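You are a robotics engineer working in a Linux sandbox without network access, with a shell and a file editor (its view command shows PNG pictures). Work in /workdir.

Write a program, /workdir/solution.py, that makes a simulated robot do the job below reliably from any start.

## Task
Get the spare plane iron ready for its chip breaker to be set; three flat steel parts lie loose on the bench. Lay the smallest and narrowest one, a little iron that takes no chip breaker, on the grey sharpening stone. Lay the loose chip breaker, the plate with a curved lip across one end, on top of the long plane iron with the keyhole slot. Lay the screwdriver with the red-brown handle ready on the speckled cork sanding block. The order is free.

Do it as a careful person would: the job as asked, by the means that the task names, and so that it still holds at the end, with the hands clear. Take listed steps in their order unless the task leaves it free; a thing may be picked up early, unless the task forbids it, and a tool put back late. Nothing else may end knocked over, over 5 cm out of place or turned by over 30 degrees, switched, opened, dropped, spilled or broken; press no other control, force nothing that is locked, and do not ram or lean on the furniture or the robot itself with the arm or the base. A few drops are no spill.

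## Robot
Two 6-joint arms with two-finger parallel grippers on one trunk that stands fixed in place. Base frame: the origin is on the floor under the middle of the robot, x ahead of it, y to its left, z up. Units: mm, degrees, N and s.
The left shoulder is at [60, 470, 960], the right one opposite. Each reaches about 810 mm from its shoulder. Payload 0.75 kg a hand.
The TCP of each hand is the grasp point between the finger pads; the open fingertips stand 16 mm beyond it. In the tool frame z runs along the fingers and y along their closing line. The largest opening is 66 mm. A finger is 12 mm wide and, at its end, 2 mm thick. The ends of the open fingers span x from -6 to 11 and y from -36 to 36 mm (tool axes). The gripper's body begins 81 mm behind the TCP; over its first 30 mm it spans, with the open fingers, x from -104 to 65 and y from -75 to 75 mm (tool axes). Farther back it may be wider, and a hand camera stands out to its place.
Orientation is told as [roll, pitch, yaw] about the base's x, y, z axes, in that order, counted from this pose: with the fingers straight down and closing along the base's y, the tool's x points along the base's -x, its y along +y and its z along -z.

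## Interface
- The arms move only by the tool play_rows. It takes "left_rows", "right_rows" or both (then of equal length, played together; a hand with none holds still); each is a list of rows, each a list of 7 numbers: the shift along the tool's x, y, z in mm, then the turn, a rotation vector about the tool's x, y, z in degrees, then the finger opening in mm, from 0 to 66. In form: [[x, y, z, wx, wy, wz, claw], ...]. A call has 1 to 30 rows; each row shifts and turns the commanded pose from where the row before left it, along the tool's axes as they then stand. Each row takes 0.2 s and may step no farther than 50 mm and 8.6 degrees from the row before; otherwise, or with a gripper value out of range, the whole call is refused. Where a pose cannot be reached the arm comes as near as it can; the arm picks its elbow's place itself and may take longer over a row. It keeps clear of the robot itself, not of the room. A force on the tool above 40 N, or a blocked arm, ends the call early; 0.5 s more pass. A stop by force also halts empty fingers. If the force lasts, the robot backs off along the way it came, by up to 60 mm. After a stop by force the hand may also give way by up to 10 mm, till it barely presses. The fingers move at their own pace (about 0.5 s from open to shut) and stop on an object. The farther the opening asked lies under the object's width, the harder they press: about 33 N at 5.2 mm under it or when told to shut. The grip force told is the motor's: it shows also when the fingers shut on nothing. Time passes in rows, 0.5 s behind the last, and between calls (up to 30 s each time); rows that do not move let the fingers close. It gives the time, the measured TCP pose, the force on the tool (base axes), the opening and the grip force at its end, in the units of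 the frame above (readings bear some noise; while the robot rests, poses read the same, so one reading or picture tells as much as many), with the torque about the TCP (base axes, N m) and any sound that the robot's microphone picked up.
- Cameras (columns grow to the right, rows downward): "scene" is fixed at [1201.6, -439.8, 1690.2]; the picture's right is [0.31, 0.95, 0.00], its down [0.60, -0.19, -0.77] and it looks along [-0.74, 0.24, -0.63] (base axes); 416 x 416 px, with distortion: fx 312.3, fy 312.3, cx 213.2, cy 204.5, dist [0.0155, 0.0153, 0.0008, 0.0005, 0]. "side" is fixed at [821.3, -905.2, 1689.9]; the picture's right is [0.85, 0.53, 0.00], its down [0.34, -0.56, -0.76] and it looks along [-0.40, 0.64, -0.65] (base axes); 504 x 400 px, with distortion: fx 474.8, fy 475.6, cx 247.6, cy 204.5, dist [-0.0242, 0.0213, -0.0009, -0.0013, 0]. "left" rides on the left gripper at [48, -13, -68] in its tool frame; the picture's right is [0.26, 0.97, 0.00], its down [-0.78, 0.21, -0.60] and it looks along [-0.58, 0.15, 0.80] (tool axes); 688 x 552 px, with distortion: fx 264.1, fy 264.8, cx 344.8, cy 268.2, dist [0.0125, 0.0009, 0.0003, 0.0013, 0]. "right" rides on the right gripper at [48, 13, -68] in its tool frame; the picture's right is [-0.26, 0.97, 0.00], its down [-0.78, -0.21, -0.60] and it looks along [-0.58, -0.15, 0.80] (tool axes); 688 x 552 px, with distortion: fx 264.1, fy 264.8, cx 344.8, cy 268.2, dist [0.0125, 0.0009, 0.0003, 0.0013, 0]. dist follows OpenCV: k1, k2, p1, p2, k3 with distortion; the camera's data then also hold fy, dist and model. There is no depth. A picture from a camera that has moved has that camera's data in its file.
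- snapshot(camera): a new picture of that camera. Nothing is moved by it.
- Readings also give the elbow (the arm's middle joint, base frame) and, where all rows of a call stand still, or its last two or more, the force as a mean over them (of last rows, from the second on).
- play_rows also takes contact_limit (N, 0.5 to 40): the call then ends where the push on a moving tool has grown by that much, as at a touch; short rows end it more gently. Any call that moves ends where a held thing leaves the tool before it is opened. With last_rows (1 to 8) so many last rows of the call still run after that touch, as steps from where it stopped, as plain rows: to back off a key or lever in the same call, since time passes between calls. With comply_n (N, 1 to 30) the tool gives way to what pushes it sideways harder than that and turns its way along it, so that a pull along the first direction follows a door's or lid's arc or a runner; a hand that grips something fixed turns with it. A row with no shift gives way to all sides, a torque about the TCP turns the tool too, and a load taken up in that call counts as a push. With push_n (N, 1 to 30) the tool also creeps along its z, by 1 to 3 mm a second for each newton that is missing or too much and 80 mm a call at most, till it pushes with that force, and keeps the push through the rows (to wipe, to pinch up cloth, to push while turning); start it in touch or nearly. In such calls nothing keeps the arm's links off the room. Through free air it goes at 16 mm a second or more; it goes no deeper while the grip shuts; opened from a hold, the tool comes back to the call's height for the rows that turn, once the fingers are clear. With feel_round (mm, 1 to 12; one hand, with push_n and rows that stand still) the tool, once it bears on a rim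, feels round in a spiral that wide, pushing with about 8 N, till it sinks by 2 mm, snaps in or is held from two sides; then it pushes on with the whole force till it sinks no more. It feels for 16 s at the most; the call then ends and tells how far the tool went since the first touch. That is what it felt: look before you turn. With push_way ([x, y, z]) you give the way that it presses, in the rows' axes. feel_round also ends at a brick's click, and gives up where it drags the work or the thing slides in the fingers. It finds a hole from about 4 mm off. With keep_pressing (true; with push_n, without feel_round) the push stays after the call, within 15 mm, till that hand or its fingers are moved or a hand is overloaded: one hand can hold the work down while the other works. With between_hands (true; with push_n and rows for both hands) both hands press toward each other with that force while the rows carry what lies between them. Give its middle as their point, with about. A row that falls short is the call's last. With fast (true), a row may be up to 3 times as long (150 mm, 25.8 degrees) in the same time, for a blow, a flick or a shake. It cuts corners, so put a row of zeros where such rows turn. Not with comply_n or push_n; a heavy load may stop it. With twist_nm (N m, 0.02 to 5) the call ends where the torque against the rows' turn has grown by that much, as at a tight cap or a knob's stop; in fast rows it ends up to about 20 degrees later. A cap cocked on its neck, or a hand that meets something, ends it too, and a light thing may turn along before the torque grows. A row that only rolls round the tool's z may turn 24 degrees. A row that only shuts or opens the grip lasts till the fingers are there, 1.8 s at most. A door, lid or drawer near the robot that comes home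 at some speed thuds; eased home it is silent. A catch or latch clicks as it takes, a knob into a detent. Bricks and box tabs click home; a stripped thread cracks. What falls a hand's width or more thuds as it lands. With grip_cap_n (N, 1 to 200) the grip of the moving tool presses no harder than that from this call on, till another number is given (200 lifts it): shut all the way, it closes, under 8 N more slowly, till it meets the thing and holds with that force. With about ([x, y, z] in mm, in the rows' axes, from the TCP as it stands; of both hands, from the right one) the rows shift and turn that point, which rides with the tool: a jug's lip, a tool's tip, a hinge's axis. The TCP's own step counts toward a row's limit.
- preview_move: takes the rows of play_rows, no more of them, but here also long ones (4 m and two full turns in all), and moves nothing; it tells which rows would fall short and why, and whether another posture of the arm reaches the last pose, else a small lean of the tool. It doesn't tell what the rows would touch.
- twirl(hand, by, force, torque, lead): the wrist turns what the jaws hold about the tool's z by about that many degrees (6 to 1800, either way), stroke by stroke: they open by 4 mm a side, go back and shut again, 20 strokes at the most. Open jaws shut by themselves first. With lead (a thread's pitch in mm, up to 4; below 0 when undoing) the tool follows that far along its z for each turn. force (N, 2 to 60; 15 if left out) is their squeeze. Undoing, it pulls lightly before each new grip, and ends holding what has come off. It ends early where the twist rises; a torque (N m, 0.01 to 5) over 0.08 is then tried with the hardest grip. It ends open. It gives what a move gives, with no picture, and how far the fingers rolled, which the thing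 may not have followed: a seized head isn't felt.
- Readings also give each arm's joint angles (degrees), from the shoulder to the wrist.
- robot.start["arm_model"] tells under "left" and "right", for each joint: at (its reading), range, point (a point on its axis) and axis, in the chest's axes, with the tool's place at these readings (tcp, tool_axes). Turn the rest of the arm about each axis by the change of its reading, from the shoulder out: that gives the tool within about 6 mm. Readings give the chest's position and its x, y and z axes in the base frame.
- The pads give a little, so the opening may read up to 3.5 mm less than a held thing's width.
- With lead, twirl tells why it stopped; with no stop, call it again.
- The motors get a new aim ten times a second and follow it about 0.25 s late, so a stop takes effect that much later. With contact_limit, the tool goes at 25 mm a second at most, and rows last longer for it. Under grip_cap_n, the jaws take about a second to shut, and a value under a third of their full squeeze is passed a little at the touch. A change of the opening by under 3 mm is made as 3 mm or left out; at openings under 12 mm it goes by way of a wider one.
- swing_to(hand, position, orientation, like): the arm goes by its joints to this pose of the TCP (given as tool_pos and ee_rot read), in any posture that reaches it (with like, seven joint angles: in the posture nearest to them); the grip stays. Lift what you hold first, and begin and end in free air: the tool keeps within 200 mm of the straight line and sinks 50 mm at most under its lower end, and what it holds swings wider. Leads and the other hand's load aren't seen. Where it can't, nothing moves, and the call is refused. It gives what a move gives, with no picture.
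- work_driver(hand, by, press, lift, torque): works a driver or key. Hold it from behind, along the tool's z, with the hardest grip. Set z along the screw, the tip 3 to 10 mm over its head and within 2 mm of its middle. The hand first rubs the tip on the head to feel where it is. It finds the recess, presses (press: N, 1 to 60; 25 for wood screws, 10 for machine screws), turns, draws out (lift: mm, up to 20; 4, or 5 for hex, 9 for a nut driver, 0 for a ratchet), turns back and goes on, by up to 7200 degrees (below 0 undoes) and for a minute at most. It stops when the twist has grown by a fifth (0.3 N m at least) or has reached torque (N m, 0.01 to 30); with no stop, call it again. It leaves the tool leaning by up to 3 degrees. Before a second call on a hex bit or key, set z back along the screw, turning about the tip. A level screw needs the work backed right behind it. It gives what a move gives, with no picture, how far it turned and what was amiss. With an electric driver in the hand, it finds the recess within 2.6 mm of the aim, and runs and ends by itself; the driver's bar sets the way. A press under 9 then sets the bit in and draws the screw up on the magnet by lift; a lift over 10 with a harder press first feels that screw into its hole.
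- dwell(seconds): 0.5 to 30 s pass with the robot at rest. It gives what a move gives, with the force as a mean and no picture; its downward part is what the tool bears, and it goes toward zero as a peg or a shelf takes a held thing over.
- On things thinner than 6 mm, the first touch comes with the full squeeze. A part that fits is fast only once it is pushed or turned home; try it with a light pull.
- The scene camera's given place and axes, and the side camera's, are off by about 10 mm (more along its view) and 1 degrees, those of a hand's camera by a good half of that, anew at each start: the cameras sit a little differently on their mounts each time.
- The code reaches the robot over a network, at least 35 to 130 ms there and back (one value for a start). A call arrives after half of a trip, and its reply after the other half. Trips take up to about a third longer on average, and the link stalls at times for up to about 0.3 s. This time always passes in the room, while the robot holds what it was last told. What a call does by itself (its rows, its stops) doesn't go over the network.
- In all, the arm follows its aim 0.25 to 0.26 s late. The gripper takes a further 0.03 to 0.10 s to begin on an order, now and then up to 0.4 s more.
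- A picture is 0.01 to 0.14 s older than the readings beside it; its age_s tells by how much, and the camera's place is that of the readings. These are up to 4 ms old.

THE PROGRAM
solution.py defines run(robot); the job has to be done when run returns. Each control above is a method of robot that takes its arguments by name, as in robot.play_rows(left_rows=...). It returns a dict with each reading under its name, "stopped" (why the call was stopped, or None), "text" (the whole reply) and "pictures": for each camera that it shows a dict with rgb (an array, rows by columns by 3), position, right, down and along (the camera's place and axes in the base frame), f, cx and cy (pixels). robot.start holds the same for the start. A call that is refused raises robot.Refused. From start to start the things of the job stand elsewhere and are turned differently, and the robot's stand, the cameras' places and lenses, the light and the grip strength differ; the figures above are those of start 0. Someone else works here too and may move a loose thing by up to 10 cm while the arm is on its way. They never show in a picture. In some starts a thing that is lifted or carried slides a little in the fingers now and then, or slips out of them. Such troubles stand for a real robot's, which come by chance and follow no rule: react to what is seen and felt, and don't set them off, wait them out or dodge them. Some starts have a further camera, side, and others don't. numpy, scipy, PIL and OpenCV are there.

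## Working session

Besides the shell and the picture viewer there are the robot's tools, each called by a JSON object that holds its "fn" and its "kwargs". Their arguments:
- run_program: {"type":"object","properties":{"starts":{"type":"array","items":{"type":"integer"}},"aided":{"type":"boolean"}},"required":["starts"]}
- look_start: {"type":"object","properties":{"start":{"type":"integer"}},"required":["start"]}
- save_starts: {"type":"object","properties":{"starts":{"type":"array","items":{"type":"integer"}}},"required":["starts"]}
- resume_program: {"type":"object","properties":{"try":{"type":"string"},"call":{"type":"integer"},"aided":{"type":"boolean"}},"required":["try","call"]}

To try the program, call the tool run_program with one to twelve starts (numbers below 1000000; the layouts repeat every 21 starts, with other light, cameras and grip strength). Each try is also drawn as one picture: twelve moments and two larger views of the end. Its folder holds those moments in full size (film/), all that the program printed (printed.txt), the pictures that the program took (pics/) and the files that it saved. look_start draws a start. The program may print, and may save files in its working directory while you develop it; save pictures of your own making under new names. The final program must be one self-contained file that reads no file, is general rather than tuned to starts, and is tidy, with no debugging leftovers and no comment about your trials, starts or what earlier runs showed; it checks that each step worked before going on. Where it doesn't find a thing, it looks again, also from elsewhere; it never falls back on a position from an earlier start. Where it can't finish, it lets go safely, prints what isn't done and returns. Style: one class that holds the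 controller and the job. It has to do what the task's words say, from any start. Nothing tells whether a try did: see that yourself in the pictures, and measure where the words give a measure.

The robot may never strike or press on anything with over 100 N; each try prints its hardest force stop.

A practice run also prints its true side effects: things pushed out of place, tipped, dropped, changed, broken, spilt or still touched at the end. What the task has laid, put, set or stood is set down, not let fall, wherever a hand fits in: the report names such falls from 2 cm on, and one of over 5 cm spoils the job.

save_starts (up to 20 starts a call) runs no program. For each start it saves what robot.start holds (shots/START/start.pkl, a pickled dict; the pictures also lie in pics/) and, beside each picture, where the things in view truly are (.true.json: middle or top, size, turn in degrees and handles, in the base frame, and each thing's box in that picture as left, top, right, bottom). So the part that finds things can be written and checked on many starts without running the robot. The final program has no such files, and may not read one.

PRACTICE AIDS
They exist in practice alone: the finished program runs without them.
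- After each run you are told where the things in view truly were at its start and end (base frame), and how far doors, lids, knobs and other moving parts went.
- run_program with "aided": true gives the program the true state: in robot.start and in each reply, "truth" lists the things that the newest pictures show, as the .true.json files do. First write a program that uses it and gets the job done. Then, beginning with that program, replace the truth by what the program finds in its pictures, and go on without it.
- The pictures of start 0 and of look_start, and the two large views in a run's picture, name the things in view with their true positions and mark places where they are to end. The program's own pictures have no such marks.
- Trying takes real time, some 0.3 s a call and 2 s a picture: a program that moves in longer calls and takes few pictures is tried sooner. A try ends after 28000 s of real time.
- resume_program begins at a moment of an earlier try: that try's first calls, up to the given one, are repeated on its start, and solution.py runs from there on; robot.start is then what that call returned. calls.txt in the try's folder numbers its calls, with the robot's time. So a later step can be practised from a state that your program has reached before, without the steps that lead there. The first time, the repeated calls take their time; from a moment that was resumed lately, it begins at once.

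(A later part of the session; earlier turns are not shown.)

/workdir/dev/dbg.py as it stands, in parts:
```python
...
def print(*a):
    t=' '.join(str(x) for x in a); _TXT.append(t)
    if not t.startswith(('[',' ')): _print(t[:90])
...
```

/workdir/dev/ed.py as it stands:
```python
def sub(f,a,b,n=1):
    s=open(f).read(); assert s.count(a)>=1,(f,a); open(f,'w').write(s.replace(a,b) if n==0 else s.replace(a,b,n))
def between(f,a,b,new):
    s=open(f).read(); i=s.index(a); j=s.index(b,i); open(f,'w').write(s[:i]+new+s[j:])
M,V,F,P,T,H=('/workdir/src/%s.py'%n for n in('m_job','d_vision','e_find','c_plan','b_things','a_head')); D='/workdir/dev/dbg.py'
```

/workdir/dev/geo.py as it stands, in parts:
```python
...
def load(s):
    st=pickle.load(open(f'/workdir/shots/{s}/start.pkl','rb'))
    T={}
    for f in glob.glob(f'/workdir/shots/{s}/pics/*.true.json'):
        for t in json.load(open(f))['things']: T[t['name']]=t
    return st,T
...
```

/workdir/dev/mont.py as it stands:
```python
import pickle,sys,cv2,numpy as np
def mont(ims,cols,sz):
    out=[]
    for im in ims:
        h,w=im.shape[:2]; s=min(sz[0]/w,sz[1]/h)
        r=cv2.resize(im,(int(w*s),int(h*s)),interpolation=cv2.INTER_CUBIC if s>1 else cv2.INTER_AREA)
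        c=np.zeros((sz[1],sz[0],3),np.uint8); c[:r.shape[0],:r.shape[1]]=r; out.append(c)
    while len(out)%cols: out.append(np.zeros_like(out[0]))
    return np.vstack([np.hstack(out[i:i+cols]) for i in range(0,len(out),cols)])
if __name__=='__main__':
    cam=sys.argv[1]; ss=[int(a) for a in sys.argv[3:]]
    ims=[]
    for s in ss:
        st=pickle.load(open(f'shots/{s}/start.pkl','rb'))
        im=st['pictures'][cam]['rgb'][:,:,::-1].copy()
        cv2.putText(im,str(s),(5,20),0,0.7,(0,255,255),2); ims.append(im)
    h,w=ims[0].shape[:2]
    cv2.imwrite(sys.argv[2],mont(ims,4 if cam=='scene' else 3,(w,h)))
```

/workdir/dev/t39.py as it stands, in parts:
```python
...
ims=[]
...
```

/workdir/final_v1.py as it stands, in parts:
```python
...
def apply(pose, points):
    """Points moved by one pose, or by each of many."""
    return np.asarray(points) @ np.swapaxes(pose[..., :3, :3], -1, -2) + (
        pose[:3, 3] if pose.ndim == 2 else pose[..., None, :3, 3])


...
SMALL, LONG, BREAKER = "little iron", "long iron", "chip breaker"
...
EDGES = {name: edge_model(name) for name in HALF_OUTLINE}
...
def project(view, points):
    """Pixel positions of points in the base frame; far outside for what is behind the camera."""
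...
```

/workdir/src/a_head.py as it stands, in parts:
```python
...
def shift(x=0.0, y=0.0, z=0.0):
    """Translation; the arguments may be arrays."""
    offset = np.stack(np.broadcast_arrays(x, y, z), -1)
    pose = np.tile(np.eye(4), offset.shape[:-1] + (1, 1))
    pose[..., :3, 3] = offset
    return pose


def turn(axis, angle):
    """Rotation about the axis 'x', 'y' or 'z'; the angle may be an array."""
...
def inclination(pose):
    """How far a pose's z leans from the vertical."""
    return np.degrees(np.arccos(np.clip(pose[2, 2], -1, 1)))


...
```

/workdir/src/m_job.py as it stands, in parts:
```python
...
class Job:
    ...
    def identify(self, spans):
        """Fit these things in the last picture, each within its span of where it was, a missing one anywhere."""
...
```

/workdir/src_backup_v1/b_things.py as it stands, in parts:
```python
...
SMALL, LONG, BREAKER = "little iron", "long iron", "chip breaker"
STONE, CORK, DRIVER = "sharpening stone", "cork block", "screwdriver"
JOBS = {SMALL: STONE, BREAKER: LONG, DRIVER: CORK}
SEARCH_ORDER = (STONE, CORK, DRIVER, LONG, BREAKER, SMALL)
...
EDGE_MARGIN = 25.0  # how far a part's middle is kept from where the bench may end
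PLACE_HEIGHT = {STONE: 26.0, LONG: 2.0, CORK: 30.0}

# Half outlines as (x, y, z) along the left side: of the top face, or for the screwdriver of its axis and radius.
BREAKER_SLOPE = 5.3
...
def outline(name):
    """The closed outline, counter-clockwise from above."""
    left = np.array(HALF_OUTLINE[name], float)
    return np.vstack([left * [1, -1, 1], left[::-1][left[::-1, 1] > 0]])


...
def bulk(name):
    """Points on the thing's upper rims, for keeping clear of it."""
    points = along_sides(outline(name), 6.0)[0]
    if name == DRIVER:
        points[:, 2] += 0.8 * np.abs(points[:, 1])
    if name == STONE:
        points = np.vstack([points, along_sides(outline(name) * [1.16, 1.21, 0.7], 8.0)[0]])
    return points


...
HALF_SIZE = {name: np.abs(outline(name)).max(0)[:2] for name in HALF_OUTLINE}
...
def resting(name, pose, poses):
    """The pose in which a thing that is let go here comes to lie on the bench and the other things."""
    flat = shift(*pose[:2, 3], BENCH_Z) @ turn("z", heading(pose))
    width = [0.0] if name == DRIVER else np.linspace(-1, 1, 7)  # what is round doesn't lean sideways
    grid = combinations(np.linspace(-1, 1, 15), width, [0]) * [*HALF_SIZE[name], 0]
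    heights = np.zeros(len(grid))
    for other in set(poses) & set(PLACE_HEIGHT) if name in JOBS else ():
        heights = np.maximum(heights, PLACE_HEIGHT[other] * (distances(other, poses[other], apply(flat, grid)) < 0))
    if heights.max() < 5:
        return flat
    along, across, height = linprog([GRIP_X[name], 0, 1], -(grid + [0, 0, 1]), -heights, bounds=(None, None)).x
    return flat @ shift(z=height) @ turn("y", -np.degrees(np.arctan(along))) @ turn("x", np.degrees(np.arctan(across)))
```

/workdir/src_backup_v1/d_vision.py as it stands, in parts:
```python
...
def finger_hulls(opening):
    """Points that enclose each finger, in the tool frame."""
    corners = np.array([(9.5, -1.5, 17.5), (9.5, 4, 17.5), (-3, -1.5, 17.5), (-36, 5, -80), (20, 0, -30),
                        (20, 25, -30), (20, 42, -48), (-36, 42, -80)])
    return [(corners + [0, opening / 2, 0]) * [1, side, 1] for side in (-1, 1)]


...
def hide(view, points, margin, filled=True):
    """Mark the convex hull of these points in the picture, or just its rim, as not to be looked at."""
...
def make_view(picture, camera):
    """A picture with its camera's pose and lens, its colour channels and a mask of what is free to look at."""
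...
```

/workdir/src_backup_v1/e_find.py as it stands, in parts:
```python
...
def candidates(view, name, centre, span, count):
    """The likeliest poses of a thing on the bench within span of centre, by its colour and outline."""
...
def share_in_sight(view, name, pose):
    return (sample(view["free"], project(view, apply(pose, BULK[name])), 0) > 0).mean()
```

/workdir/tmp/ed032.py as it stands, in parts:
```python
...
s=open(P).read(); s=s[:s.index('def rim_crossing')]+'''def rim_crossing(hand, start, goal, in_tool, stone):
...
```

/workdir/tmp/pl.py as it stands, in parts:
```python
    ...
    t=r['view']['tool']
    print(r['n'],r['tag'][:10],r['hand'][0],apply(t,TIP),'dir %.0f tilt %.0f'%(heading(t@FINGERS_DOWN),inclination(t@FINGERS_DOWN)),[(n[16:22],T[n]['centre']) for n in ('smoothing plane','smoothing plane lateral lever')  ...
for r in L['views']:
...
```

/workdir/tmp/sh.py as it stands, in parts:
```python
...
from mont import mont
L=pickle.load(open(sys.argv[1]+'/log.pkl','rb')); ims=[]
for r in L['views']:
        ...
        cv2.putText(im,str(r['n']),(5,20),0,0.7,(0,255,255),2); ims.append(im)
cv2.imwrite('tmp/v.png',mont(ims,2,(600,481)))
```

```bash
cd /workdir; grep -n "==\|DROP \|failed\|see \|little ir\|STOP" runs/032_start29/dbg.txt | sed 's/  */ /g; s/ F \[.*//; s/ lean.*//' | cut -c1-150 | awk '/held thing left/{f=1} f' | head -90; cat > tmp/sh2.py <<'E'
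import sys,pickle,numpy as np,cv2
sys.dont_write_bytecode=True; sys.path.insert(0,'.'); sys.path.insert(0,'dev')
from final_v1 import *
from mont import mont
L=pickle.load(open(sys.argv[1]+'/log.pkl','rb')); ims=[]
for r in L['views']:
    if r['n'] in map(int,sys.argv[2:]):
        im=r['view']['rgb'][:,:,::-1].copy()
        for key,col in (('before',(0,255,0)),('found',(0,0,255))):
          for n,p in r[key].items():
            if n==SMALL:
                for u in project(r['view'],apply(p,EDGES[n][0])):
                    if np.isfinite(u).all() and abs(u).max()<2000: cv2.circle(im,(int(u[0]),int(u[1])),1,col,-1)
        cv2.putText(im,str(r['n']),(5,20),0,0.7,(0,255,255),2); ims.append(im)
        print(r['n'],[t for t in r['truth'] or [] if t['name']=='block plane iron'])
cv2.imwrite('tmp/v.png',mont(ims,2,(688,552)))
E
```

```text
153: STOP stopped in row 12 (right hand): the held thing left the tool; the commanded pose is now the measured one | 
154:transfer failed: stopped in row 12 (right hand): the held thing left the tool
155:[ 95 151.0] == recover 
156:[ 96 151.8] == survey 
157:[ 98 154.2] see r tip [ 413.3 -116.5 1067.6] dir 45
161: (little ir q0.71)
163:[100 161.1] see r tip [ 380.3 -200.8 1146.6] dir 18
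166: (little ir q0.56)
168:[104 171.3] see l tip [ 380. 200.2 1144.5] dir -18
172: (little ir q0.75)
174:[107 179.9] see r tip [ 280. -289.8 1143.5] dir 5
175: (little ir q0.77)
177:[110 185.4] see l tip [ 278.2 289.9 1141.8] dir -5
181: (little ir q0.36)
183:[113 191.4] see r tip [ 449.3 -218.7 1132.5] dir -0
185: (little ir q0.54)
186:[116 199.6] see l tip [ 450.4 218.6 1130.9] dir 0
188:[119 205.8] see r tip [ 370.3 -94.5 1114.2] dir 35
192: (little ir q0.67)
194:[122 214.8] see l tip [ 372.8 94.6 1112.1] dir -35
198: (little ir q0.64)
200:[125 222.3] see r tip [ 429.8 -340.4 1132.1] dir -10
202: (little ir q0.44)
203:[128 228.1] see l tip [ 428.8 341. 1131.3] dir 10
205:transfer failed: can't find the little iron
206:[128 228.1] == recover 
207:[129 229.8] == survey 
208:[131 232.5] see l tip [ 404.1 14.9 1062.8] dir -53
210: (little ir q0.61)
212:[133 238.1] see l tip [ 377.7 199.2 1148.3] dir -18
217: (little ir q0.76)
219:[136 245.4] see r tip [ 381.4 -201.4 1147.1] dir 18
223: (little ir q0.51)
225:[139 252.5] see l tip [ 279.2 288.3 1142.7] dir -5
229: (little ir q0.35)
231:[142 257.4] see r tip [ 280.6 -289.9 1143.1] dir 5
232: little ir q0.81 at [ 552.9 -168.4 899.6 -1. ] d [-87.6 102.1 19.6 179.8]
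234: plan little iron 242.5 right [ 0. 15. 0.] None
235:[142 257.4] == inspect little iron
236:[144 261.8] see r tip [ 539.9 -166.8 974. ] dir -1
238: (little ir q0.34)
239:transfer failed: it isn't where it was
240:[144 261.8] == recover 
241:[145 263.9] == survey 
242:[148 269.1] see l tip [ 380.3 199.6 1146.5] dir -18
247: (little ir q0.77)
249:[151 274.4] see r tip [ 280.3 -288.3 1141.9] dir 5
250: little ir q0.81 at [ 552.4 -168.5 899.6 -1.1] d [-0.4 -0.5 -0.5 -0.1]
252: plan little iron 5.1 right [ 0. 40. -10.] None
253:[151 274.4] == inspect little iron
254:[153 277.8] see r tip [ 504.1 -165.5 962.4] dir -1
256: (little ir q0.33)
257:transfer failed: it isn't where it was
258:[153 277.8] == recover 
259:[154 280.0] == survey 
260:[157 284.6] see l tip [ 280.7 290.6 1141.5] dir -5
265:[160 289.2] see r tip [ 451.6 -220.2 1130.7] dir -0
267: (little ir q0.49)
268:[163 295.4] see l tip [ 448.5 219.9 1130.5] dir -0
270:[166 301.2] see r tip [ 370.8 -92.7 1112.8] dir 35
274: (little ir q0.68)
276:[169 309.7] see l tip [ 370.9 94.5 1110.1] dir -35
280: (little ir q0.57)
282:[172 315.9] see r tip [ 430.3 -338.9 1132. ] dir -10
284: (little ir q0.46)
285:[175 321.2] see l tip [ 428.4 338. 1131.9] dir 10
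287:[178 326.0] see r tip [ 488.5 -207.7 1066.4] dir 32
290: (little ir q0.43)
292:[180 330.1] see r tip [ 379.5 -200.8 1147.9] dir 18
296: (little ir q0.49)
298:[183 336.9] see l tip [ 378.3 197.5 1146.3] dir -18
303: (little ir q0.71)
305:[186 342.5] see r tip [ 280.3 -290.2 1142.7] dir 5
306: little ir q0.83 at [ 546.8 -169. 902.4 -0.8] d [-4.6 -0.6 3.5 0. ]
308: plan little iron 9.2 right [ 0. 10. -20.] None
309:[186 342.5] == inspect little iron
310:[188 346.1] see r tip [ 515.7 -170.3 978.2] dir -1
312: (little ir q0.34)
313:transfer failed: it isn't where it was
314:[188 346.1] == recover 
315:[189 348.6] == survey 
316:[192 353.7] see l tip [ 449.8 219.7 1132.8] dir 0
318:[195 359.8] see r tip [ 371.2 -93.2 1112.1] dir 35
322: (little ir q0.69)
324:[198 367.7] see l tip [ 370.2 95.9 1110.8] dir -35
328: (little ir q0.53)
330:[201 374.2] see r tip [ 431. -341.4 1131.9] dir -10
332: (little ir q0.44)
333:[204 379.7] see l tip [ 428. 340.8 1132.3] dir 10
336:[207 384.6] see r tip [ 484.5 -207.3 1069.1] dir 32
```

```bash
cd /workdir; python3 tmp/sh2.py runs/032_start29 98 104 119 131 | cut -c1-250; awk '/^def locate_fallen/,0' src/e_find.py; awk '/^def detect/,/^def locate\(/' src/e_find.py;  grep -n "==\|DROP \|held\|STOP" runs/032_start29/dbg.txt | sed 's/  */ /g; s/ F \[.*//; s/ lean.*//' | cut -c1-150 | awk '{print} /held thing left/{exit}' | tail -12
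```

```text
98 [{'name': 'block plane iron', 'centre': [454.0, -80.0, 891.0], 'size': [35.0, 110.0, 3.0], 'yaw': 96.0, 'tilt': 24, 'foot_top_z': [880.0, 902.0]}]
104 [{'name': 'block plane iron', 'centre': [454.0, -80.0, 891.0], 'size': [35.0, 110.0, 3.0], 'yaw': 96.0, 'tilt': 24, 'foot_top_z': [880.0, 902.0]}]
119 [{'name': 'block plane iron', 'centre': [454.0, -80.0, 891.0], 'size': [35.0, 110.0, 3.0], 'yaw': 96.0, 'tilt': 24, 'foot_top_z': [880.0, 902.0]}]
131 [{'name': 'block plane iron', 'centre': [454.0, -80.0, 891.0], 'size': [35.0, 110.0, 3.0], 'yaw': 96.0, 'tilt': 24, 'foot_top_z': [880.0, 902.0]}]
def locate_fallen(view, name, poses, tilt):
    """Find a part that fell near its known pose and may lean on other things. Gives its pose or None."""
    steps = sorted(itertools.product(range(-36, 37, 18), range(-48, 49, 12), (0, -18, 18)), key=np.linalg.norm)
    guesses = ((resting(name, poses[name] @ shift(x, y) @ turn("z", yaw), poses), 9) for x, y, yaw in steps)
    best = detect(view, name, poses, poses[name][:2, 3], (130, 130), tilt)
    if best[1] < SURE_FIT:
        best = max(best, best_fit(view, name, guesses, tilt + 3), key=lambda fit: fit[1])
    return best[0] if best[1] > GOOD_FIT else None


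def mask(view, name, pose, whole):
    """Keep a thing that was found from lending its edges to others."""
    if whole:
        hide(view, apply(pose, outline(name) * [1.04, 0.9, 1]), 1)
    if name == STONE:
        hide(view, apply(pose, EDGES[name][0]), 2, filled=False)


def share_in_sight(view, name, pose):
    return (sample(view["free"], project(view, apply(pose, BULK[name])), 0) > 0).mean()
def detect(view, name, poses, centre, span, tilt):
    """Search the bench for a thing. Gives its pose and how well it fits."""
    variants = ([shift(x) for x in (0, -12, 12)] if name == DRIVER else
                turn("z", [0, 180]) if name in (SMALL, LONG, BREAKER) else [np.eye(4)])
    guesses = ((resting(name, pose @ variant, poses), slack) for pose in candidates(view, name, centre, span, 8)
               for slack in (7, 14) for variant in variants)
    if name == SMALL and STONE in poses:  # it hardly stands out from the stone
        on_stone = itertools.product(range(-42, 43, 14), (0, -13, 13), variants)
        guesses = itertools.chain(guesses, ((poses[STONE] @ shift(x, y, PLACE_HEIGHT[STONE]) @ variant, 9)
                                            for x, y, variant in on_stone))
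    return best_fit(view, name, guesses, tilt)


def locate(view, name, poses, span, tilt):
110:[ 70 116.5] held q0.97 [ 0.1 0.2 0.6 -1.1 -1.2 0.1] tip in part [-20.4 -0.3 2.4] r tip [482.5 -54.8 882.1] dir 12
111:[ 70 116.5] == aim 
112:[ 72 118.8] held q0.97 [ 0.2 0.1 -0.1 -0.3 0. -0.2] tip in part [-20.5 -0.5 2.5] r tip [444.9 -63.8 932.6] dir -0
115:[ 72 118.8] == set_down 
116:[ 73 122.6] DROP little iron d 1 rel [-43.2 37.4 47.4] -136 r tip [480.8 -88.5 931.1] dir 44
118:[ 75 124.5] == recover 
119:[ 76 125.5] == survey 
127:[ 78 127.5] == inspect little iron
133:[ 80 133.7] == grasp little iron
151:[ 93 146.7] held q0.92 [-0.3 0.4 -1.1 0.3 -0.2 -0.3] tip in part [30.7 -0. 1.1] r tip [438.5 -93.8 901.5] dir 37
152:[ 93 146.7] == aim 
153: STOP stopped in row 12 (right hand): the held thing left the tool; the commanded pose is now the measured one | 
```

View /workdir/tmp/v.png

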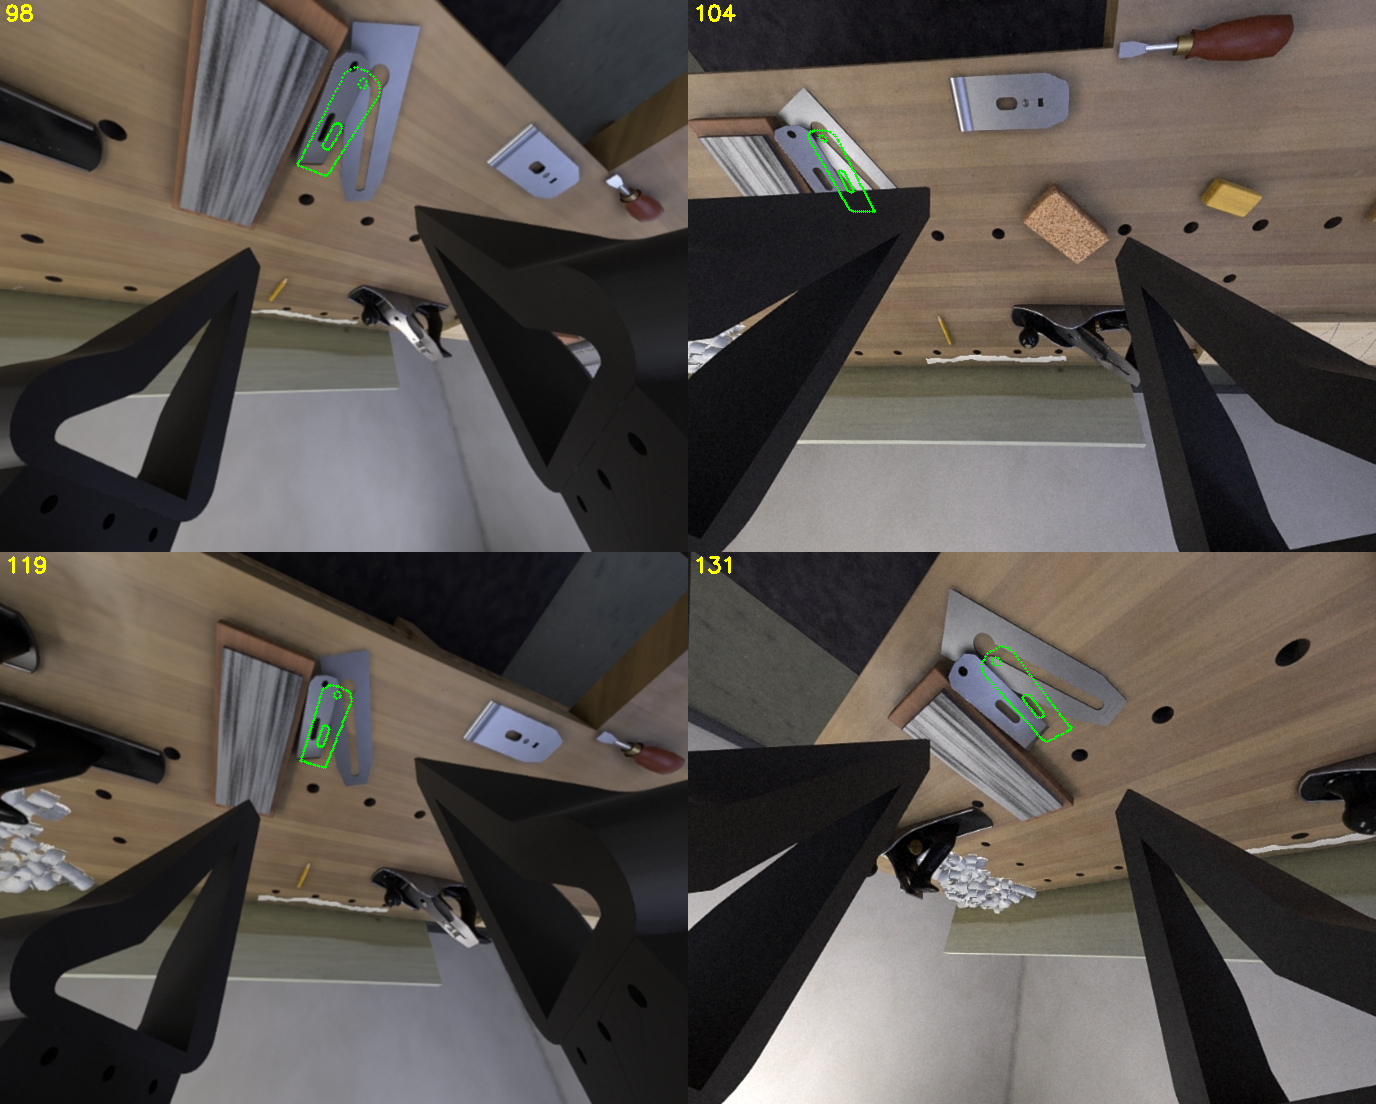

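```bash
cd /workdir; ls dev tmp | tr '\n' ' '; echo; grep -n "FIT *[,=]" src/*.py | head -5; sed -n 1,60p src/d_vision.py | head -120; awk '/^def has_its_colour/,/^def refine/' src/e_find.py src/d_vision.py
```

```text
dev: ba.py build.sh dbg.py e.py ed.py ev.sh exp_collect.py exp_flip.py exp_head.py fing.py fing2.py fing3.py fit.py geo.py kin.py lay.py lg.sh lib.py mont.py mounts.py orth.py pm.py st.py summ.py sv.py t1.py t10.py t11.py t12.py t13.py t14.py t15.py t16.py t17.py t18.py t19.py t2.py t20.py t21.py t22.py t23.py t24.py t25.py t26.py t27.py t28.py t29.py t3.py t30.py t31.py t32.py t33.py t34.py t35.py t36.py t37.py t38.py t39.py t4.py t40.py t41.py t42.py t43.py t44.py t45.py t46.py t47.py t5.py t6.py t7.py t8.py t9.py tplan.py  tmp: an030.py chk031.py cork.pkl e1.py e2.py e3.py e4.py e5.py e6.py ed031.py ed032.py f.png lay.png lay.py m1.png m2.png m3.png o.txt o1 o1.txt o2 o2.txt pl.py sh.py sh2.py sight.pkl src_017 src_before_fast tidy1.py tr.py v.png vp.py 
src/d_vision.py:7:FAINT_FIT, FAIR_FIT, GOOD_FIT, SURE_FIT = 0.62, 0.68, 0.78, 0.9
src/e_find.py:162:            if quality > max(GOOD_FIT, best[1] + 0.1):


# ---------------------------------------------------------------- seeing

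# The share of edge points that has to fit: where a thing is expected on another or on the bench, anywhere else,
# and to end a search.
FAINT_FIT, FAIR_FIT, GOOD_FIT, SURE_FIT = 0.62, 0.68, 0.78, 0.9
NUDGES = [step_pose(0.01 * unit) for unit in np.eye(6)]


def arc(x, radius, start, end, z):
    angles = np.radians(np.linspace(start, end, 7))
    return [(x + radius * np.cos(a), radius * np.sin(a), z) for a in angles]


def slot(x0, x1, radius, z):
    return arc(x1, radius, 90, -90, z) + arc(x0, radius, -90, -270, z)


def on_breaker(points):
    return [(x, y, 9 + x * np.tan(np.radians(BREAKER_SLOPE))) for x, y, _ in points]


# Holes run clockwise, so that the material is always on an edge's left.
HOLES = {
    SMALL: [slot(-18.9, 2.7, 4.4, 3), arc(45.7, 4.0, 360, 51, 3)],
    LONG: [arc(63.9, 5.3, 90, -90, 2) + arc(-52.8, 9.2, -35, -325, 2)],
    BREAKER: [on_breaker(slot(-9.0, 2.5, 5.6, 0)),
              on_breaker([(31.2, 3.6, 0), (36.2, 3.6, 0), (36.2, -3.6, 0), (31.2, -3.6, 0)])],
}
SOLID_X = {SMALL: [*range(-44, -26, 3), *range(12, 38, 3)], BREAKER: [*range(-44, -17, 3), *range(42, 58, 3)]}


def edge_model(name):
    """Points on a thing's edges, and the edges' directions there. Round parts have no fixed edges and are left out."""
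    loops = [along_sides(outline(name), 3.0)] + [along_sides(hole, 2.8) for hole in HOLES.get(name, [])]
    points, directions = (np.vstack(column) for column in zip(*loops))
    keep = {DRIVER: points[:, 0] < -28, BREAKER: points[:, 0] > -46}.get(name, slice(None))
    return points[keep], directions[keep]


def driver_model(on_edge):
    """The edges of the screwdriver's blade and points on its oval handle, as it lies flat or on its narrow side."""
    x, angle = (a.ravel() for a in np.meshgrid(np.r_[1:66:4, 67:74:2], np.radians(np.arange(0, 360, 10))))
    radius, axis = (np.interp(x, *np.array(HALF_OUTLINE[DRIVER]).T[[0, i]]) for i in (1, 2))
    width, height = (0.82, 1.0) if on_edge else (1.0, 0.82)
    handle = np.c_[x, width * radius * np.cos(angle), axis + height * radius * np.sin(angle)]
    lift = [0, 0, 2.3 * on_edge]
    points, directions = EDGES[DRIVER]
    keep = points[:, 0] > (-47 if on_edge else -99)
    return points[keep] + lift, directions[keep], handle + lift


EDGES = {name: edge_model(name) for name in HALF_OUTLINE}
DRIVER_MODELS = driver_model(False), driver_model(True)


def edges_seen(name, camera):
    """The thing's edges in each way that it may lie, for a camera at this place in its frame. The screwdriver's
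    handle shows its silhouette, and may hide the blade."""
def has_its_colour(view, name, pose):
    """Whether the surface at this pose stands out from the wood around it as the thing's does."""
    points, directions = along_sides(outline(name), 5.0)
    inside, around = (project(view, apply(pose, p))
                      for p in (inner_points(name), points + 9 * np.cross(directions, [0, 0, 1])))
    inside, around = (p[sample(view["free"], p, 0) > 0] for p in (inside, around))
    if min(len(inside), len(around)) < 6:
        return name == LONG and len(around) >= 6  # the breaker may cover it
    brightness, warmth, redness = (np.median(sample(channel, inside)) - np.median(sample(channel, around))
                                   for channel in view["channels"])
    grain = np.median(np.hypot(*(sample(view["channels"][0], inside + e) - sample(view["channels"][0], inside - e)
                                 for e in 0.5 * np.eye(2))))
    if name == DRIVER:
        return redness > 0.18
    if name == CORK:
        return (brightness > 0.08 or redness > 0.06) and warmth > -0.15 and grain > 0.01
    if name == STONE:
        return warmth < -0.15 and grain > 0.01
    return (warmth < -0.03 or brightness > 0.3) and grain < 0.03


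def groove_depth(view, name, pose):
    """How much a part's middle line stands out where it should be solid, as it does on the long iron's slot."""
    x = np.array(SOLID_X.get(name, []), float)[:, None]
    points = np.stack(np.broadcast_arrays(x, [-10, 0, 10], np.interp(x, *np.array(HALF_OUTLINE[name]).T[::2])), -1)
    pixels = project(view, apply(pose, points))
    pixels = pixels[(sample(view["free"], pixels, 0) > 0).all(1)]
    if len(pixels) < 3:
        return 0.0
    brightness, warmth = (sample(channel, pixels) @ [-0.5, 1, -0.5] for channel in view["channels"][:2])
    return np.median(np.hypot(0.7 * brightness, 1.4 * warmth))


def refine(view, name, pose, slack, tilt, check_colour):
```

```bash
cd /workdir; head -c 1500 dev/t47.py; echo; echo ----; head -c 1200 dev/t46.py; echo; nproc; du -sh runs; python3 - <<'E'
import sys,glob,pickle,numpy as np
sys.dont_write_bytecode=True; sys.path.insert(0,'.')
n=0;m=0
for f in sorted(glob.glob('runs/*/log.pkl')):
    try: L=pickle.load(open(f,'rb'))
    except Exception as e: continue
    if not isinstance(L,dict) or 'views' not in L: continue
    k=0;tot=0
    for r in L['views']:
        if 'rgb' in r['view'] and r.get('truth'):
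            tot+=1
            t=[t for t in r['truth'] if t['name']=='block plane iron']
            if t and not r['held'] and 8<t[0].get('tilt',0)<172 and r['tag'].startswith('survey'): k+=1
    if k: print(f,tot,k)
E
```

```text
import glob,re
for f in sorted(glob.glob('/workdir/runs/0[12][0-9]_start*/dbg.txt')):
    L=open(f).read().split('\n'); last={}; cur=None; z=None
    for l in L:
        m=re.search(r'== grasp (.*)',l)
        if m: cur=m.group(1).strip()
        if 'fingers 0.0' in l: last[cur]='held'
        m=re.search(r'tip \[\s*(\S+)\s+(\S+)\s+(\S+?)\s*\] dir',l)
        if m: z=m.group(3)
        if re.search(r'fingers [1-9]',l) and last.get(cur)=='held': last[cur]='laid'
        if re.search(r'\] DROP ',l): last[cur]='DROP z='+z
        if 'STOP' in l and 'left the tool' in l: last[cur]='slip'
    bad={k:v for k,v in last.items() if v!='laid'}
    if bad: print(f.split('/')[3],bad,L[-3][:40])

----
from lib import *
rows=[];stops=[]
for f in sorted(glob.glob('/workdir/runs/0[12][0-9]_start*/log.pkl')):
    run=f.split('/')[3]
    if int(run[:3])<15: continue
    L=pickle.load(open(f,'rb')); txt=open(f.replace('log.pkl','dbg.txt')).read()
    M=L['moves']
    for i,m in enumerate(M):
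        if len(m['cmds'])==0: continue
        c=np.vstack([m['c0'],m['cmds']]); d=np.diff(c,axis=0)
        if m['fn']=='play' and M[i-1]['fn']!='play':
            p=M[i-1]; c=np.vstack([p['c0'],p['cmds']]); print('STOP',run,p['n'],p['tag'],p['fn2'],p['hand'],'elbow',c[:5,2],'sh',c[:5,1],'w',c[:5,4])
        if not m['stop']:
            T=forward(m['hand'],m['q']); w=T[:3,3]-WRIST_TO_TCP*T[:3,2]-SHOULDER[m['hand']]; w/=np.linalg.norm(w)
            rows.append([m['q'][2],np.sign(d[-1,1]),np.sign(d[-1,2]),m['F']@w,np.linalg.norm(m['F']),min(abs(d[-1,1]),abs(d[-1,2]))])
R=np.array(rows); R=R[R[:,5]>0.1]
for lo,hi in ((20,30),(30,35),(35,40),(40,45),(45,52),(52,65),(65,90)):
    out='%d-%d'%(lo,hi)
    for s in(-1,1):
        for e in(-1,1):
            k=(R[:,0]>=lo)&(R[:,0]<hi)&(R[:,1]==s)&(R[:,2]==e)
            out+='  | sh%+d el%+d n=%3d '%(s,e,k.sum())+('Fr %5.1f max|F| %4.1f'%(R[k,3].mean()
2
12G	runsTraceback (most recent call last):
  File "<stdin>", line 10, in <module>
KeyError: 'view'
```

```bash
cd /workdir; df -h . | tail -1; cat dev/lib.py | head -20; cat > tmp/collect_fallen.py <<'E'
import sys,glob,pickle,numpy as np
sys.dont_write_bytecode=True; sys.path.insert(0,'.')
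from final_v1 import *
out=[]
for f in sorted(glob.glob('runs/0[23]*/log.pkl')+glob.glob('runs/01[5-9]*/log.pkl')):
    try: L=pickle.load(open(f,'rb'))
    except Exception as e: continue
    V=L['views']; k=0
    for i,r in enumerate(V):
        if 'view' not in r or 'rgb' not in r['view'] or not r.get('truth') or r['held'] or not r['tag'].startswith('survey'): continue
        t=[t for t in r['truth'] if t['name']=='block plane iron']
        if i and V[i-1]['held'] and V[i-1]['held'][0]==SMALL or (out and out[-1]['f']==f and out[-1]['i']==i-1 and SMALL not in V[i-1]['found']):
            if t: out.append(dict(f=f,i=i,r=r,t=t[0])); k+=1
    if k: print(f[5:20],k,end='; ')
pickle.dump(out,open('tmp/fallen.pkl','wb')); print(len(out)); print(out[0]['r']['view'].keys())
E
python3 tmp/collect_fallen.py; awk '/^def make_view/,/^def project/' src/d_vision.py
```

```text
/dev/vda        252G   13G   69G  16% /
import sys,glob,time; sys.path.insert(0,'/workdir/dev')
from geo import load,N,snaps,local
import pickle
for f in sorted(glob.glob('/workdir/src/[a-e]_*.py')): exec(compile(open(f).read(),f,'exec'))
np.set_printoptions(precision=2,suppress=True,linewidth=200)
NAMES=dict(zip(N,[SMALL,LONG,BREAKER,STONE,CORK,DRIVER]))
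def truth_poses(T):
    if isinstance(T,list): T={t['name']:t for t in T}
    return {NAMES[n]:shift(*t['centre'][:2],880.)@turn('z',t['yaw']+(0 if n=='sanding block' else 90)) for n,t in T.items() if n in NAMES}
from mont import mont
def tool_of(r,h):
    p=shift(*r[h+'_tool_pos']); p[:3,:3]=Rotation.from_euler('xyz',r[h+'_ee_rot'],degrees=True).as_matrix(); return p@FINGERS_DOWN
def views_of(f):
    L=pickle.load(open(f,'rb')); st=L['start']; given={};true={};out=[]
    for v in L['views']:
        h=v['hand']
        if h not in given:
            given[h]=np.linalg.inv(tool_of(st,h))@camera_pose(st['pictures'][h]); C=[calibrate_mount(u['pic'],given[h],u['w']) for u in L['views'] if u['hand']==h and u['w']>40][:6]
            true[h],q=max(C,key=lambda c:c[1]); v['cal']=(step_between(given[h],true[h]),[(round(float(c[1]),2),round(float(np.linalg.norm(apply(true[h]@np.linalg.inv(c[0]),TIP)-TIP)),1)) for c in C])
        tool=camera_pose(v['pic'])@np.linalg.inv(given[h]); w=make_view(v['pic'],tool@true[h]); w.update({k:x for k,x in v.items() if k!='tool'},tool=tool)
015_start24/log 1; 016_start39/log 2; 016_start41/log 36; 016_start51/log 2; 016_start53/log 2; 016_start54/log 1; 017_start24/log 1; 017_start41/log 2; 018_start75/log 1; 018_start80/log 7; 022_start101/lo 1; 022_start93/log 2; 023_start87/log 6; 023_start88/log 4; 023_start89/log 3; 023_start91/log 2; 023_start94/log 2; 024_start100/lo 1; 024_start92/log 1; 024_start96/log 2; 024_start97/log 2; 024_start98/log 2; 030_start1231/l 6; 030_start1237/l 13; 030_start217/lo 6; 030_start222/lo 6; 031_start10/log 8; 031_start12/log 18; 031_start1236/l 9; 031_start16/log 1; 031_start20/log 5; 031_start223/lo 5; 031_start3/log. 5; 031_start9/log. 4; 032_start26/log 4; 032_start28/log 6; 032_start29/log 25; 032_start32/log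 4; 032_start33/log 4; 032_start41/log 2; 214
dict_keys(['rgb', 'f', 'cx', 'cy', 'fy', 'dist', 'camera', 'tool'])
def make_view(picture, camera):
    """A picture with its camera's pose and lens, its colour channels and a mask of what is free to look at."""
    view = {key: picture[key] for key in ("rgb", "f", "cx", "cy")}
    view.update(fy=picture.get("fy", picture["f"]), dist=picture.get("dist", [0.0] * 5), camera=camera,
                channels=colour_channels(picture["rgb"]), free=np.zeros(picture["rgb"].shape[:2], np.uint8))
    view["free"][4:-4, 4:-4] = 1
    return view


def calibrate_mount(picture, mount, opening):
    """The camera's true pose in the tool frame, from the open fingertips in its picture, and the share that fits."""
    view, model = make_view(picture, mount), finger_edges(opening)
    normals = project_edges(view, np.eye(4), *model)[1]
    brightness = cv2.GaussianBlur(view["channels"][0], (0, 0), 2.5)
    offsets = combinations(*[np.arange(-16.5, 17, 1.5)] * 3)
    pixels = project(view, model[0][::3] + offsets[:, None])
    steps = sample(brightness, pixels + normals[::3], 0) - sample(brightness, pixels - normals[::3], 0)
    start = shift(*offsets[np.minimum(steps, 0.2).mean(1).argmax()])
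    pose, _, fits = fit_edges(view, "finger", model, start, [6, 6, 6, 0.5, 0.5, 0.5], (6, 4, 2, 1.5))
    return np.linalg.inv(pose) @ mount, fits.mean()
```

```bash
cd /workdir; cat > tmp/rf.py <<'E'
import sys,glob,pickle,numpy as np,time
sys.dont_write_bytecode=True
src=sys.argv[1]
for f in sorted(glob.glob(f'/workdir/{src}/[a-z]_*.py')): exec(compile(open(f).read(),f,'exec'))
np.set_printoptions(precision=0,suppress=True,linewidth=200)
D=pickle.load(open('tmp/fallen.pkl','rb')); res=[]
_r0=refine
def refine(view,name,*a):
    r=_r0(view,name,*a); q=view.setdefault('q',{}); q[name]=max(q.get(name,0),float(r[1])); return r
class J(Job):
    def __init__(s): pass
    def tilt_doubt(s): return s.t
    def update(s,found): s.found=found
for k,d in enumerate(D):
    r=d['r']; v=r['view']; t=d['t']
    view=dict(make_view(v,v['camera']),tool=v['tool'])
    for hull in finger_hulls(r['w']): hide(view,apply(v['tool'],hull),3)
    j=J(); j.view=view; j.t=r['tilt']; j.poses=dict(r['before']); j.fallen={SMALL}; j.missing={SMALL}|(set(SEARCH_ORDER)-set(j.poses))
    T=shift(*t['centre']); vis=share_in_sight(view,SMALL,T@turn('z',t['yaw']+90))
    t0=time.process_time(); j.identify({n:120*(n in j.missing or share_in_sight(view,n,j.poses[n])>0.6) for n in SEARCH_ORDER})
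    p=j.found.get(SMALL); err=None if p is None else float(np.linalg.norm(p[:2,3]-t['centre'][:2]))
    res.append((d['f'][5:-8],r['n'],t['tilt'],t['centre'],round(vis,2),round(view['q'].get(SMALL,0),2),err and round(err),p is not None and round(float(inclination(p))),round(time.process_time()-t0,1)))
pickle.dump(res,open(f'tmp/rf_{sys.argv[2]}.pkl','wb'))
E
python3 - <<'E'
import pickle
D=pickle.load(open('/workdir/tmp/fallen.pkl','rb'))
print([t for t in D[0]['r']['truth'] if 'stone' in t['name']])
E
cat > tmp/ed033.py <<'E'
import sys; sys.dont_write_bytecode=True; sys.path.insert(0,'dev')
from ed import *
sub(T,'''PLACE_HEIGHT = {STONE: 26.0, LONG: 2.0, CORK: 30.0}
''','''PLACE_HEIGHT = {STONE: 26.0, LONG: 2.0, CORK: 30.0}
HOLDER = np.array([1.16, 1.21, 0.7])  # the size of the stone's wooden holder, as a multiple of the stone's
''')
sub(T,'outline(name) * [1.16, 1.21, 0.7]','outline(name) * HOLDER')
between(T,'    heights = np.zeros(len(grid))','    if heights.max() < 5','''    heights = np.zeros(len(grid))
    for other in set(poses) & set(PLACE_HEIGHT) if name in JOBS else ():
        spread = np.abs(apply(np.linalg.inv(poses[other]) @ flat, grid)[:, :2]) / HALF_SIZE[other]
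        for size in (np.ones(3), HOLDER) if other == STONE else (np.ones(3),):
            heights = np.maximum(heights, size[2] * PLACE_HEIGHT[other] * (spread < size[:2]).all(1))
''')
E
python3 tmp/ed033.py; (OMP_NUM_THREADS=1 python3 tmp/rf.py src_backup_v1 a > tmp/o1.txt 2>&1 &  OMP_NUM_THREADS=1 python3 tmp/rf.py src b > tmp/o2.txt 2>&1; wait); cat tmp/o1.txt tmp/o2.txt | tail
```

```text
[{'name': 'diamond sharpening stone', 'centre': [598.0, -221.0, 893.0], 'size': [92.0, 235.0, 26.0], 'yaw': -89.0, 'tilt': 0, 'foot_top_z': [880.0, 906.0]}]
                                                                    ^^^^^^^^^
AttributeError: 'J' object has no attribute 'hand'
Traceback (most recent call last):
  File "/workdir/tmp/rf.py", line 20, in <module>
    t0=time.process_time(); j.identify({n:120*(n in j.missing or share_in_sight(view,n,j.poses[n])>0.6) for n in SEARCH_ORDER})
                            ~~~~~~~~~~^^^^^^^^^^^^^^^^^^^^^^^^^^^^^^^^^^^^^^^^^^^^^^^^^^^^^^^^^^^^^^^^^^^^^^^^^^^^^^^^^^^^^^^^^
  File "/workdir/src/m_job.py", line 205, in identify
    pose, quality = detect(view, name, poses, (510, 0.28 * SHOULDER[self.hand][1]), (290, 430), tilt)
                                                                    ^^^^^^^^^
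AttributeError: 'J' object has no attribute 'hand'
```

```bash
cd /workdir; sed -i "s/j=J(); j.view=view;/j=J(); j.hand=r['hand']; j.view=view;/" tmp/rf.py; (OMP_NUM_THREADS=1 timeout 2400 python3 tmp/rf.py src_backup_v1 a > tmp/o1.txt 2>&1 &  OMP_NUM_THREADS=1 timeout 2400 python3 tmp/rf.py src b > tmp/o2.txt 2>&1; wait); cat tmp/o1.txt tmp/o2.txt | tail
cat > tmp/cmp.py <<'E'
import pickle,sys
A,B=(pickle.load(open(f'/workdir/tmp/rf_{x}.pkl','rb')) for x in sys.argv[1:3])
def st(r): return 'miss' if r[6] is None else 'ok' if r[6]<16 else 'FALSE'
import collections
for X in (A,B): print(collections.Counter(st(r) for r in X if r[4]>0.6),collections.Counter(st(r) for r in X if r[4]<=0.6),'cpu',round(sum(r[8] for r in X)))
for a,b in zip(A,B):
    if st(a)!=st(b) or st(b)=='FALSE' or (st(b)=='miss' and b[4]>0.6 and len(sys.argv)>3): print(a[:5],a[5:8],st(a),'->',b[5:8],st(b))
E
python3 tmp/cmp.py a b
```

```text
Counter({'ok': 120, 'miss': 53}) Counter({'miss': 35, 'ok': 4, 'FALSE': 2}) cpu 540
Counter({'ok': 129, 'miss': 44}) Counter({'miss': 34, 'ok': 5, 'FALSE': 2}) cpu 521
('022_start101', 39, 0, [499.0, -1.0, 881.0], np.float64(0.24)) (0.8, 234, 22) FALSE -> (0.8, 234, 22) FALSE
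('030_start1231', 921, 0, [550.0, -189.0, 881.0], np.float64(1.0)) (0.94, 4, 1) ok -> (0.72, None, False) miss
('030_start1237', 1092, 29, [547.0, -209.0, 891.0], np.float64(1.0)) (0.65, None, False) miss -> (0.85, 1, 26) ok
('030_start1237', 1099, 29, [547.0, -209.0, 891.0], np.float64(1.0)) (0.52, None, False) miss -> (0.91, 4, 29) ok
('030_start1237', 1105, 29, [547.0, -209.0, 891.0], np.float64(1.0)) (0.63, None, False) miss -> (0.89, 3, 26) ok
('031_start12', 87, 22, [585.0, -182.0, 891.0], np.float64(1.0)) (0.67, None, False) miss -> (0.93, 2, 20) ok
('031_start12', 275, 17, [536.0, -181.0, 892.0], np.float64(1.0)) (0.64, None, False) miss -> (0.98, 5, 16) ok
('031_start12', 277, 17, [536.0, -181.0, 892.0], np.float64(1.0)) (0.66, None, False) miss -> (0.95, 1, 21) ok
('031_start12', 284, 17, [536.0, -181.0, 892.0], np.float64(0.93)) (0.64, None, False) miss -> (0.97, 9, 16) ok
('031_start12', 290, 17, [536.0, -181.0, 892.0], np.float64(1.0)) (0.76, None, False) miss -> (0.98, 3, 19) ok
('032_start29', 122, 24, [454.0, -80.0, 891.0], np.float64(0.76)) (0.64, None, False) miss -> (0.97, 8, 29) ok
('032_start29', 131, 24, [454.0, -80.0, 891.0], np.float64(1.0)) (0.61, None, False) miss -> (0.96, 8, 28) ok
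('032_start29', 133, 24, [454.0, -80.0, 891.0], np.float64(0.5)) (0.76, None, False) miss -> (0.94, 1, 25) ok
('032_start29', 142, 24, [454.0, -80.0, 891.0], np.float64(0.2)) (0.81, 132, 0) FALSE -> (0.81, 132, 0) FALSE
```

```bash
cd /workdir; python3 tmp/cmp.py a b 1 | grep "miss$" | sed 's/np.float64//g' | cut -c1-150
```

```text
('016_start41', 137, 0, [663.0, -45.0, 6.0], (1.0)) (0.54, None, False) miss -> (0.54, None, False) miss
('016_start41', 141, 0, [663.0, -45.0, 6.0], (1.0)) (0.59, None, False) miss -> (0.59, None, False) miss
('016_start41', 144, 0, [663.0, -45.0, 6.0], (1.0)) (0.49, None, False) miss -> (0.49, None, False) miss
('016_start41', 147, 0, [663.0, -45.0, 6.0], (1.0)) (0.55, None, False) miss -> (0.55, None, False) miss
('016_start41', 156, 0, [663.0, -45.0, 6.0], (1.0)) (0.44, None, False) miss -> (0.44, None, False) miss
('016_start41', 159, 0, [663.0, -45.0, 6.0], (1.0)) (0.53, None, False) miss -> (0.53, None, False) miss
('016_start41', 162, 0, [663.0, -45.0, 6.0], (1.0)) (0.44, None, False) miss -> (0.44, None, False) miss
('016_start41', 165, 0, [663.0, -45.0, 6.0], (1.0)) (0, None, False) miss -> (0, None, False) miss
('016_start41', 168, 0, [663.0, -45.0, 6.0], (1.0)) (0.57, None, False) miss -> (0.57, None, False) miss
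('016_start41', 171, 0, [663.0, -45.0, 6.0], (1.0)) (0.49, None, False) miss -> (0.49, None, False) miss
('016_start41', 174, 0, [663.0, -45.0, 6.0], (1.0)) (0.53, None, False) miss -> (0.53, None, False) miss
('016_start41', 177, 0, [663.0, -45.0, 6.0], (1.0)) (0.47, None, False) miss -> (0.47, None, False) miss
('016_start41', 186, 0, [663.0, -45.0, 6.0], (1.0)) (0.6, None, False) miss -> (0.6, None, False) miss
('016_start41', 189, 0, [663.0, -45.0, 6.0], (1.0)) (0.41, None, False) miss -> (0.41, None, False) miss
('016_start41', 192, 0, [663.0, -45.0, 6.0], (1.0)) (0, None, False) miss -> (0, None, False) miss
('016_start41', 195, 0, [663.0, -45.0, 6.0], (1.0)) (0.48, None, False) miss -> (0.48, None, False) miss
('016_start41', 198, 0, [663.0, -45.0, 6.0], (1.0)) (0.55, None, False) miss -> (0.55, None, False) miss
('016_start41', 201, 0, [663.0, -45.0, 6.0], (1.0)) (0.56, None, False) miss -> (0.56, None, False) miss
('016_start41', 204, 0, [663.0, -45.0, 6.0], (1.0)) (0.49, None, False) miss -> (0.49, None, False) miss
('016_start41', 207, 0, [663.0, -45.0, 6.0], (1.0)) (0.56, None, False) miss -> (0.56, None, False) miss
('016_start41', 216, 0, [663.0, -45.0, 6.0], (1.0)) (0.45, None, False) miss -> (0.45, None, False) miss
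('016_start41', 219, 0, [663.0, -45.0, 6.0], (1.0)) (0.58, None, False) miss -> (0.58, None, False) miss
('016_start41', 222, 0, [663.0, -45.0, 6.0], (1.0)) (0.48, None, False) miss -> (0.48, None, False) miss
('016_start41', 225, 0, [663.0, -45.0, 6.0], (1.0)) (0.16, None, False) miss -> (0.16, None, False) miss
('023_start87', 43, 0, [501.0, -103.0, 884.0], (1.0)) (0.44, None, False) miss -> (0.44, None, False) miss
('023_start87', 45, 0, [501.0, -103.0, 884.0], (1.0)) (0.72, None, False) miss -> (0.72, None, False) miss
('023_start91', 26, 0, [541.0, -270.0, 907.0], (1.0)) (0.75, None, False) miss -> (0.75, None, False) miss
('023_start94', 27, 0, [509.0, -255.0, 907.0], (1.0)) (0.67, None, False) miss -> (0.67, None, False) miss
('024_start96', 32, 0, [629.0, -248.0, 907.0], (1.0)) (0.71, None, False) miss -> (0.71, None, False) miss
('024_start97', 27, 0, [539.0, -265.0, 907.0], (1.0)) (0.77, None, False) miss -> (0.77, None, False) miss
('024_start98', 42, 0, [551.0, -226.0, 907.0], (1.0)) (0.59, None, False) miss -> (0.59, None, False) miss
('030_start1231', 921, 0, [550.0, -189.0, 881.0], (1.0)) (0.94, 4, 1) ok -> (0.72, None, False) miss
('030_start1237', 1090, 29, [547.0, -209.0, 891.0], (1.0)) (0.59, None, False) miss -> (0.73, None, False) miss
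('031_start10', 27, 22, [486.0, -188.0, 896.0], (1.0)) (0.72, None, False) miss -> (0.72, None, False) miss
('031_start12', 73, 22, [585.0, -182.0, 891.0], (1.0)) (0.65, None, False) miss -> (0.65, None, False) miss
('031_start12', 75, 22, [585.0, -182.0, 891.0], (1.0)) (0.77, None, False) miss -> (0.75, None, False) miss
('031_start12', 81, 22, [585.0, -182.0, 891.0], (1.0)) (0.76, None, False) miss -> (0.76, None, False) miss
('031_start223', 30, 18, [509.0, -201.0, 897.0], (1.0)) (0.74, None, False) miss -> (0.74, None, False) miss
('032_start29', 31, 4, [460.0, -67.0, 883.0], (1.0)) (0.77, None, False) miss -> (0.77, None, False) miss
('032_start29', 33, 4, [460.0, -67.0, 883.0], (0.72)) (0.56, None, False) miss -> (0.56, None, False) miss
('032_start29', 98, 24, [454.0, -80.0, 891.0], (1.0)) (0.71, None, False) miss -> (0.71, None, False) miss
('032_start29', 100, 24, [454.0, -80.0, 891.0], (0.83)) (0.56, None, False) miss -> (0.56, None, False) miss
('032_start29', 119, 24, [454.0, -80.0, 891.0], (1.0)) (0.67, None, False) miss -> (0.67, None, False) miss
('032_start29', 136, 24, [454.0, -80.0, 891.0], (0.76)) (0.51, None, False) miss -> (0.52, None, False) miss
```

```bash
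cd /workdir; python3 - <<'E'
import pickle
D=pickle.load(open('/workdir/tmp/fallen.pkl','rb'))
D=[d for d in D if '016_start41' not in d['f']]
pickle.dump(D,open('/workdir/tmp/fallen.pkl','wb'))
for x in 'ab':
    A=pickle.load(open(f'/workdir/tmp/rf_{x}.pkl','rb')); pickle.dump([a for a in A if a[0]!='016_start41'],open(f'/workdir/tmp/rf_{x}.pkl','wb'))
E
rm -rf tmp/sc tmp/sd; cp -r src tmp/sc; cp -r src tmp/sd
python3 - <<'E'
import sys; sys.dont_write_bytecode=True; sys.path.insert(0,'/workdir/dev')
from ed import *
sub('/workdir/tmp/sc/b_things.py','for size in (np.ones(3), HOLDER) if','for size in (np.ones(3), HOLDER-[.03,.08,0]) if')
# variant d: where a guess leans, try it flat as well
f='/workdir/tmp/sd/e_find.py'
sub(f,'''    guesses = ((resting(name, pose @ variant, poses), slack) for pose in candidates(view, name, centre, span, 8)
               for slack in (7, 14) for variant in variants)
''','''    def both(p):
        r=resting(name,p,poses)
        return [r] if inclination(r)<1 else [r,p]
    guesses = ((g, slack) for pose in candidates(view, name, centre, span, 8)
               for slack in (7, 14) for variant in variants for g in both(pose @ variant))
''')
E
(OMP_NUM_THREADS=1 timeout 2400 python3 tmp/rf.py tmp/sc c > tmp/o1.txt 2>&1 &  OMP_NUM_THREADS=1 timeout 2400 python3 tmp/rf.py tmp/sd d > tmp/o2.txt 2>&1; wait); cat tmp/o1.txt tmp/o2.txt | tail; python3 tmp/cmp.py b c | sed 's/np.float64//g'; python3 tmp/cmp.py b d | sed 's/np.float64//g'
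```

```text
Counter({'ok': 123, 'miss': 20}) Counter({'miss': 28, 'ok': 5, 'FALSE': 2}) cpu 403
Counter({'ok': 123, 'miss': 20}) Counter({'miss': 28, 'ok': 5, 'FALSE': 2}) cpu 357
('022_start101', 39, 0, [499.0, -1.0, 881.0], (0.24)) (0.8, 234, 22) FALSE -> (0.8, 234, 22) FALSE
('030_start1231', 921, 0, [550.0, -189.0, 881.0], (1.0)) (0.72, None, False) miss -> (0.95, 6, 3) ok
('030_start1237', 1099, 29, [547.0, -209.0, 891.0], (1.0)) (0.91, 4, 29) ok -> (0.52, None, False) miss
('032_start29', 142, 24, [454.0, -80.0, 891.0], (0.2)) (0.81, 132, 0) FALSE -> (0.81, 132, 0) FALSE
Counter({'ok': 123, 'miss': 20}) Counter({'miss': 28, 'ok': 5, 'FALSE': 2}) cpu 403
Counter({'ok': 124, 'miss': 19}) Counter({'miss': 28, 'ok': 5, 'FALSE': 2}) cpu 359
('022_start101', 39, 0, [499.0, -1.0, 881.0], (0.24)) (0.8, 234, 22) FALSE -> (0.8, 234, 22) FALSE
('030_start1231', 921, 0, [550.0, -189.0, 881.0], (1.0)) (0.72, None, False) miss -> (0.94, 4, 1) ok
('032_start29', 142, 24, [454.0, -80.0, 891.0], (0.2)) (0.81, 132, 0) FALSE -> (0.81, 132, 0) FALSE
```

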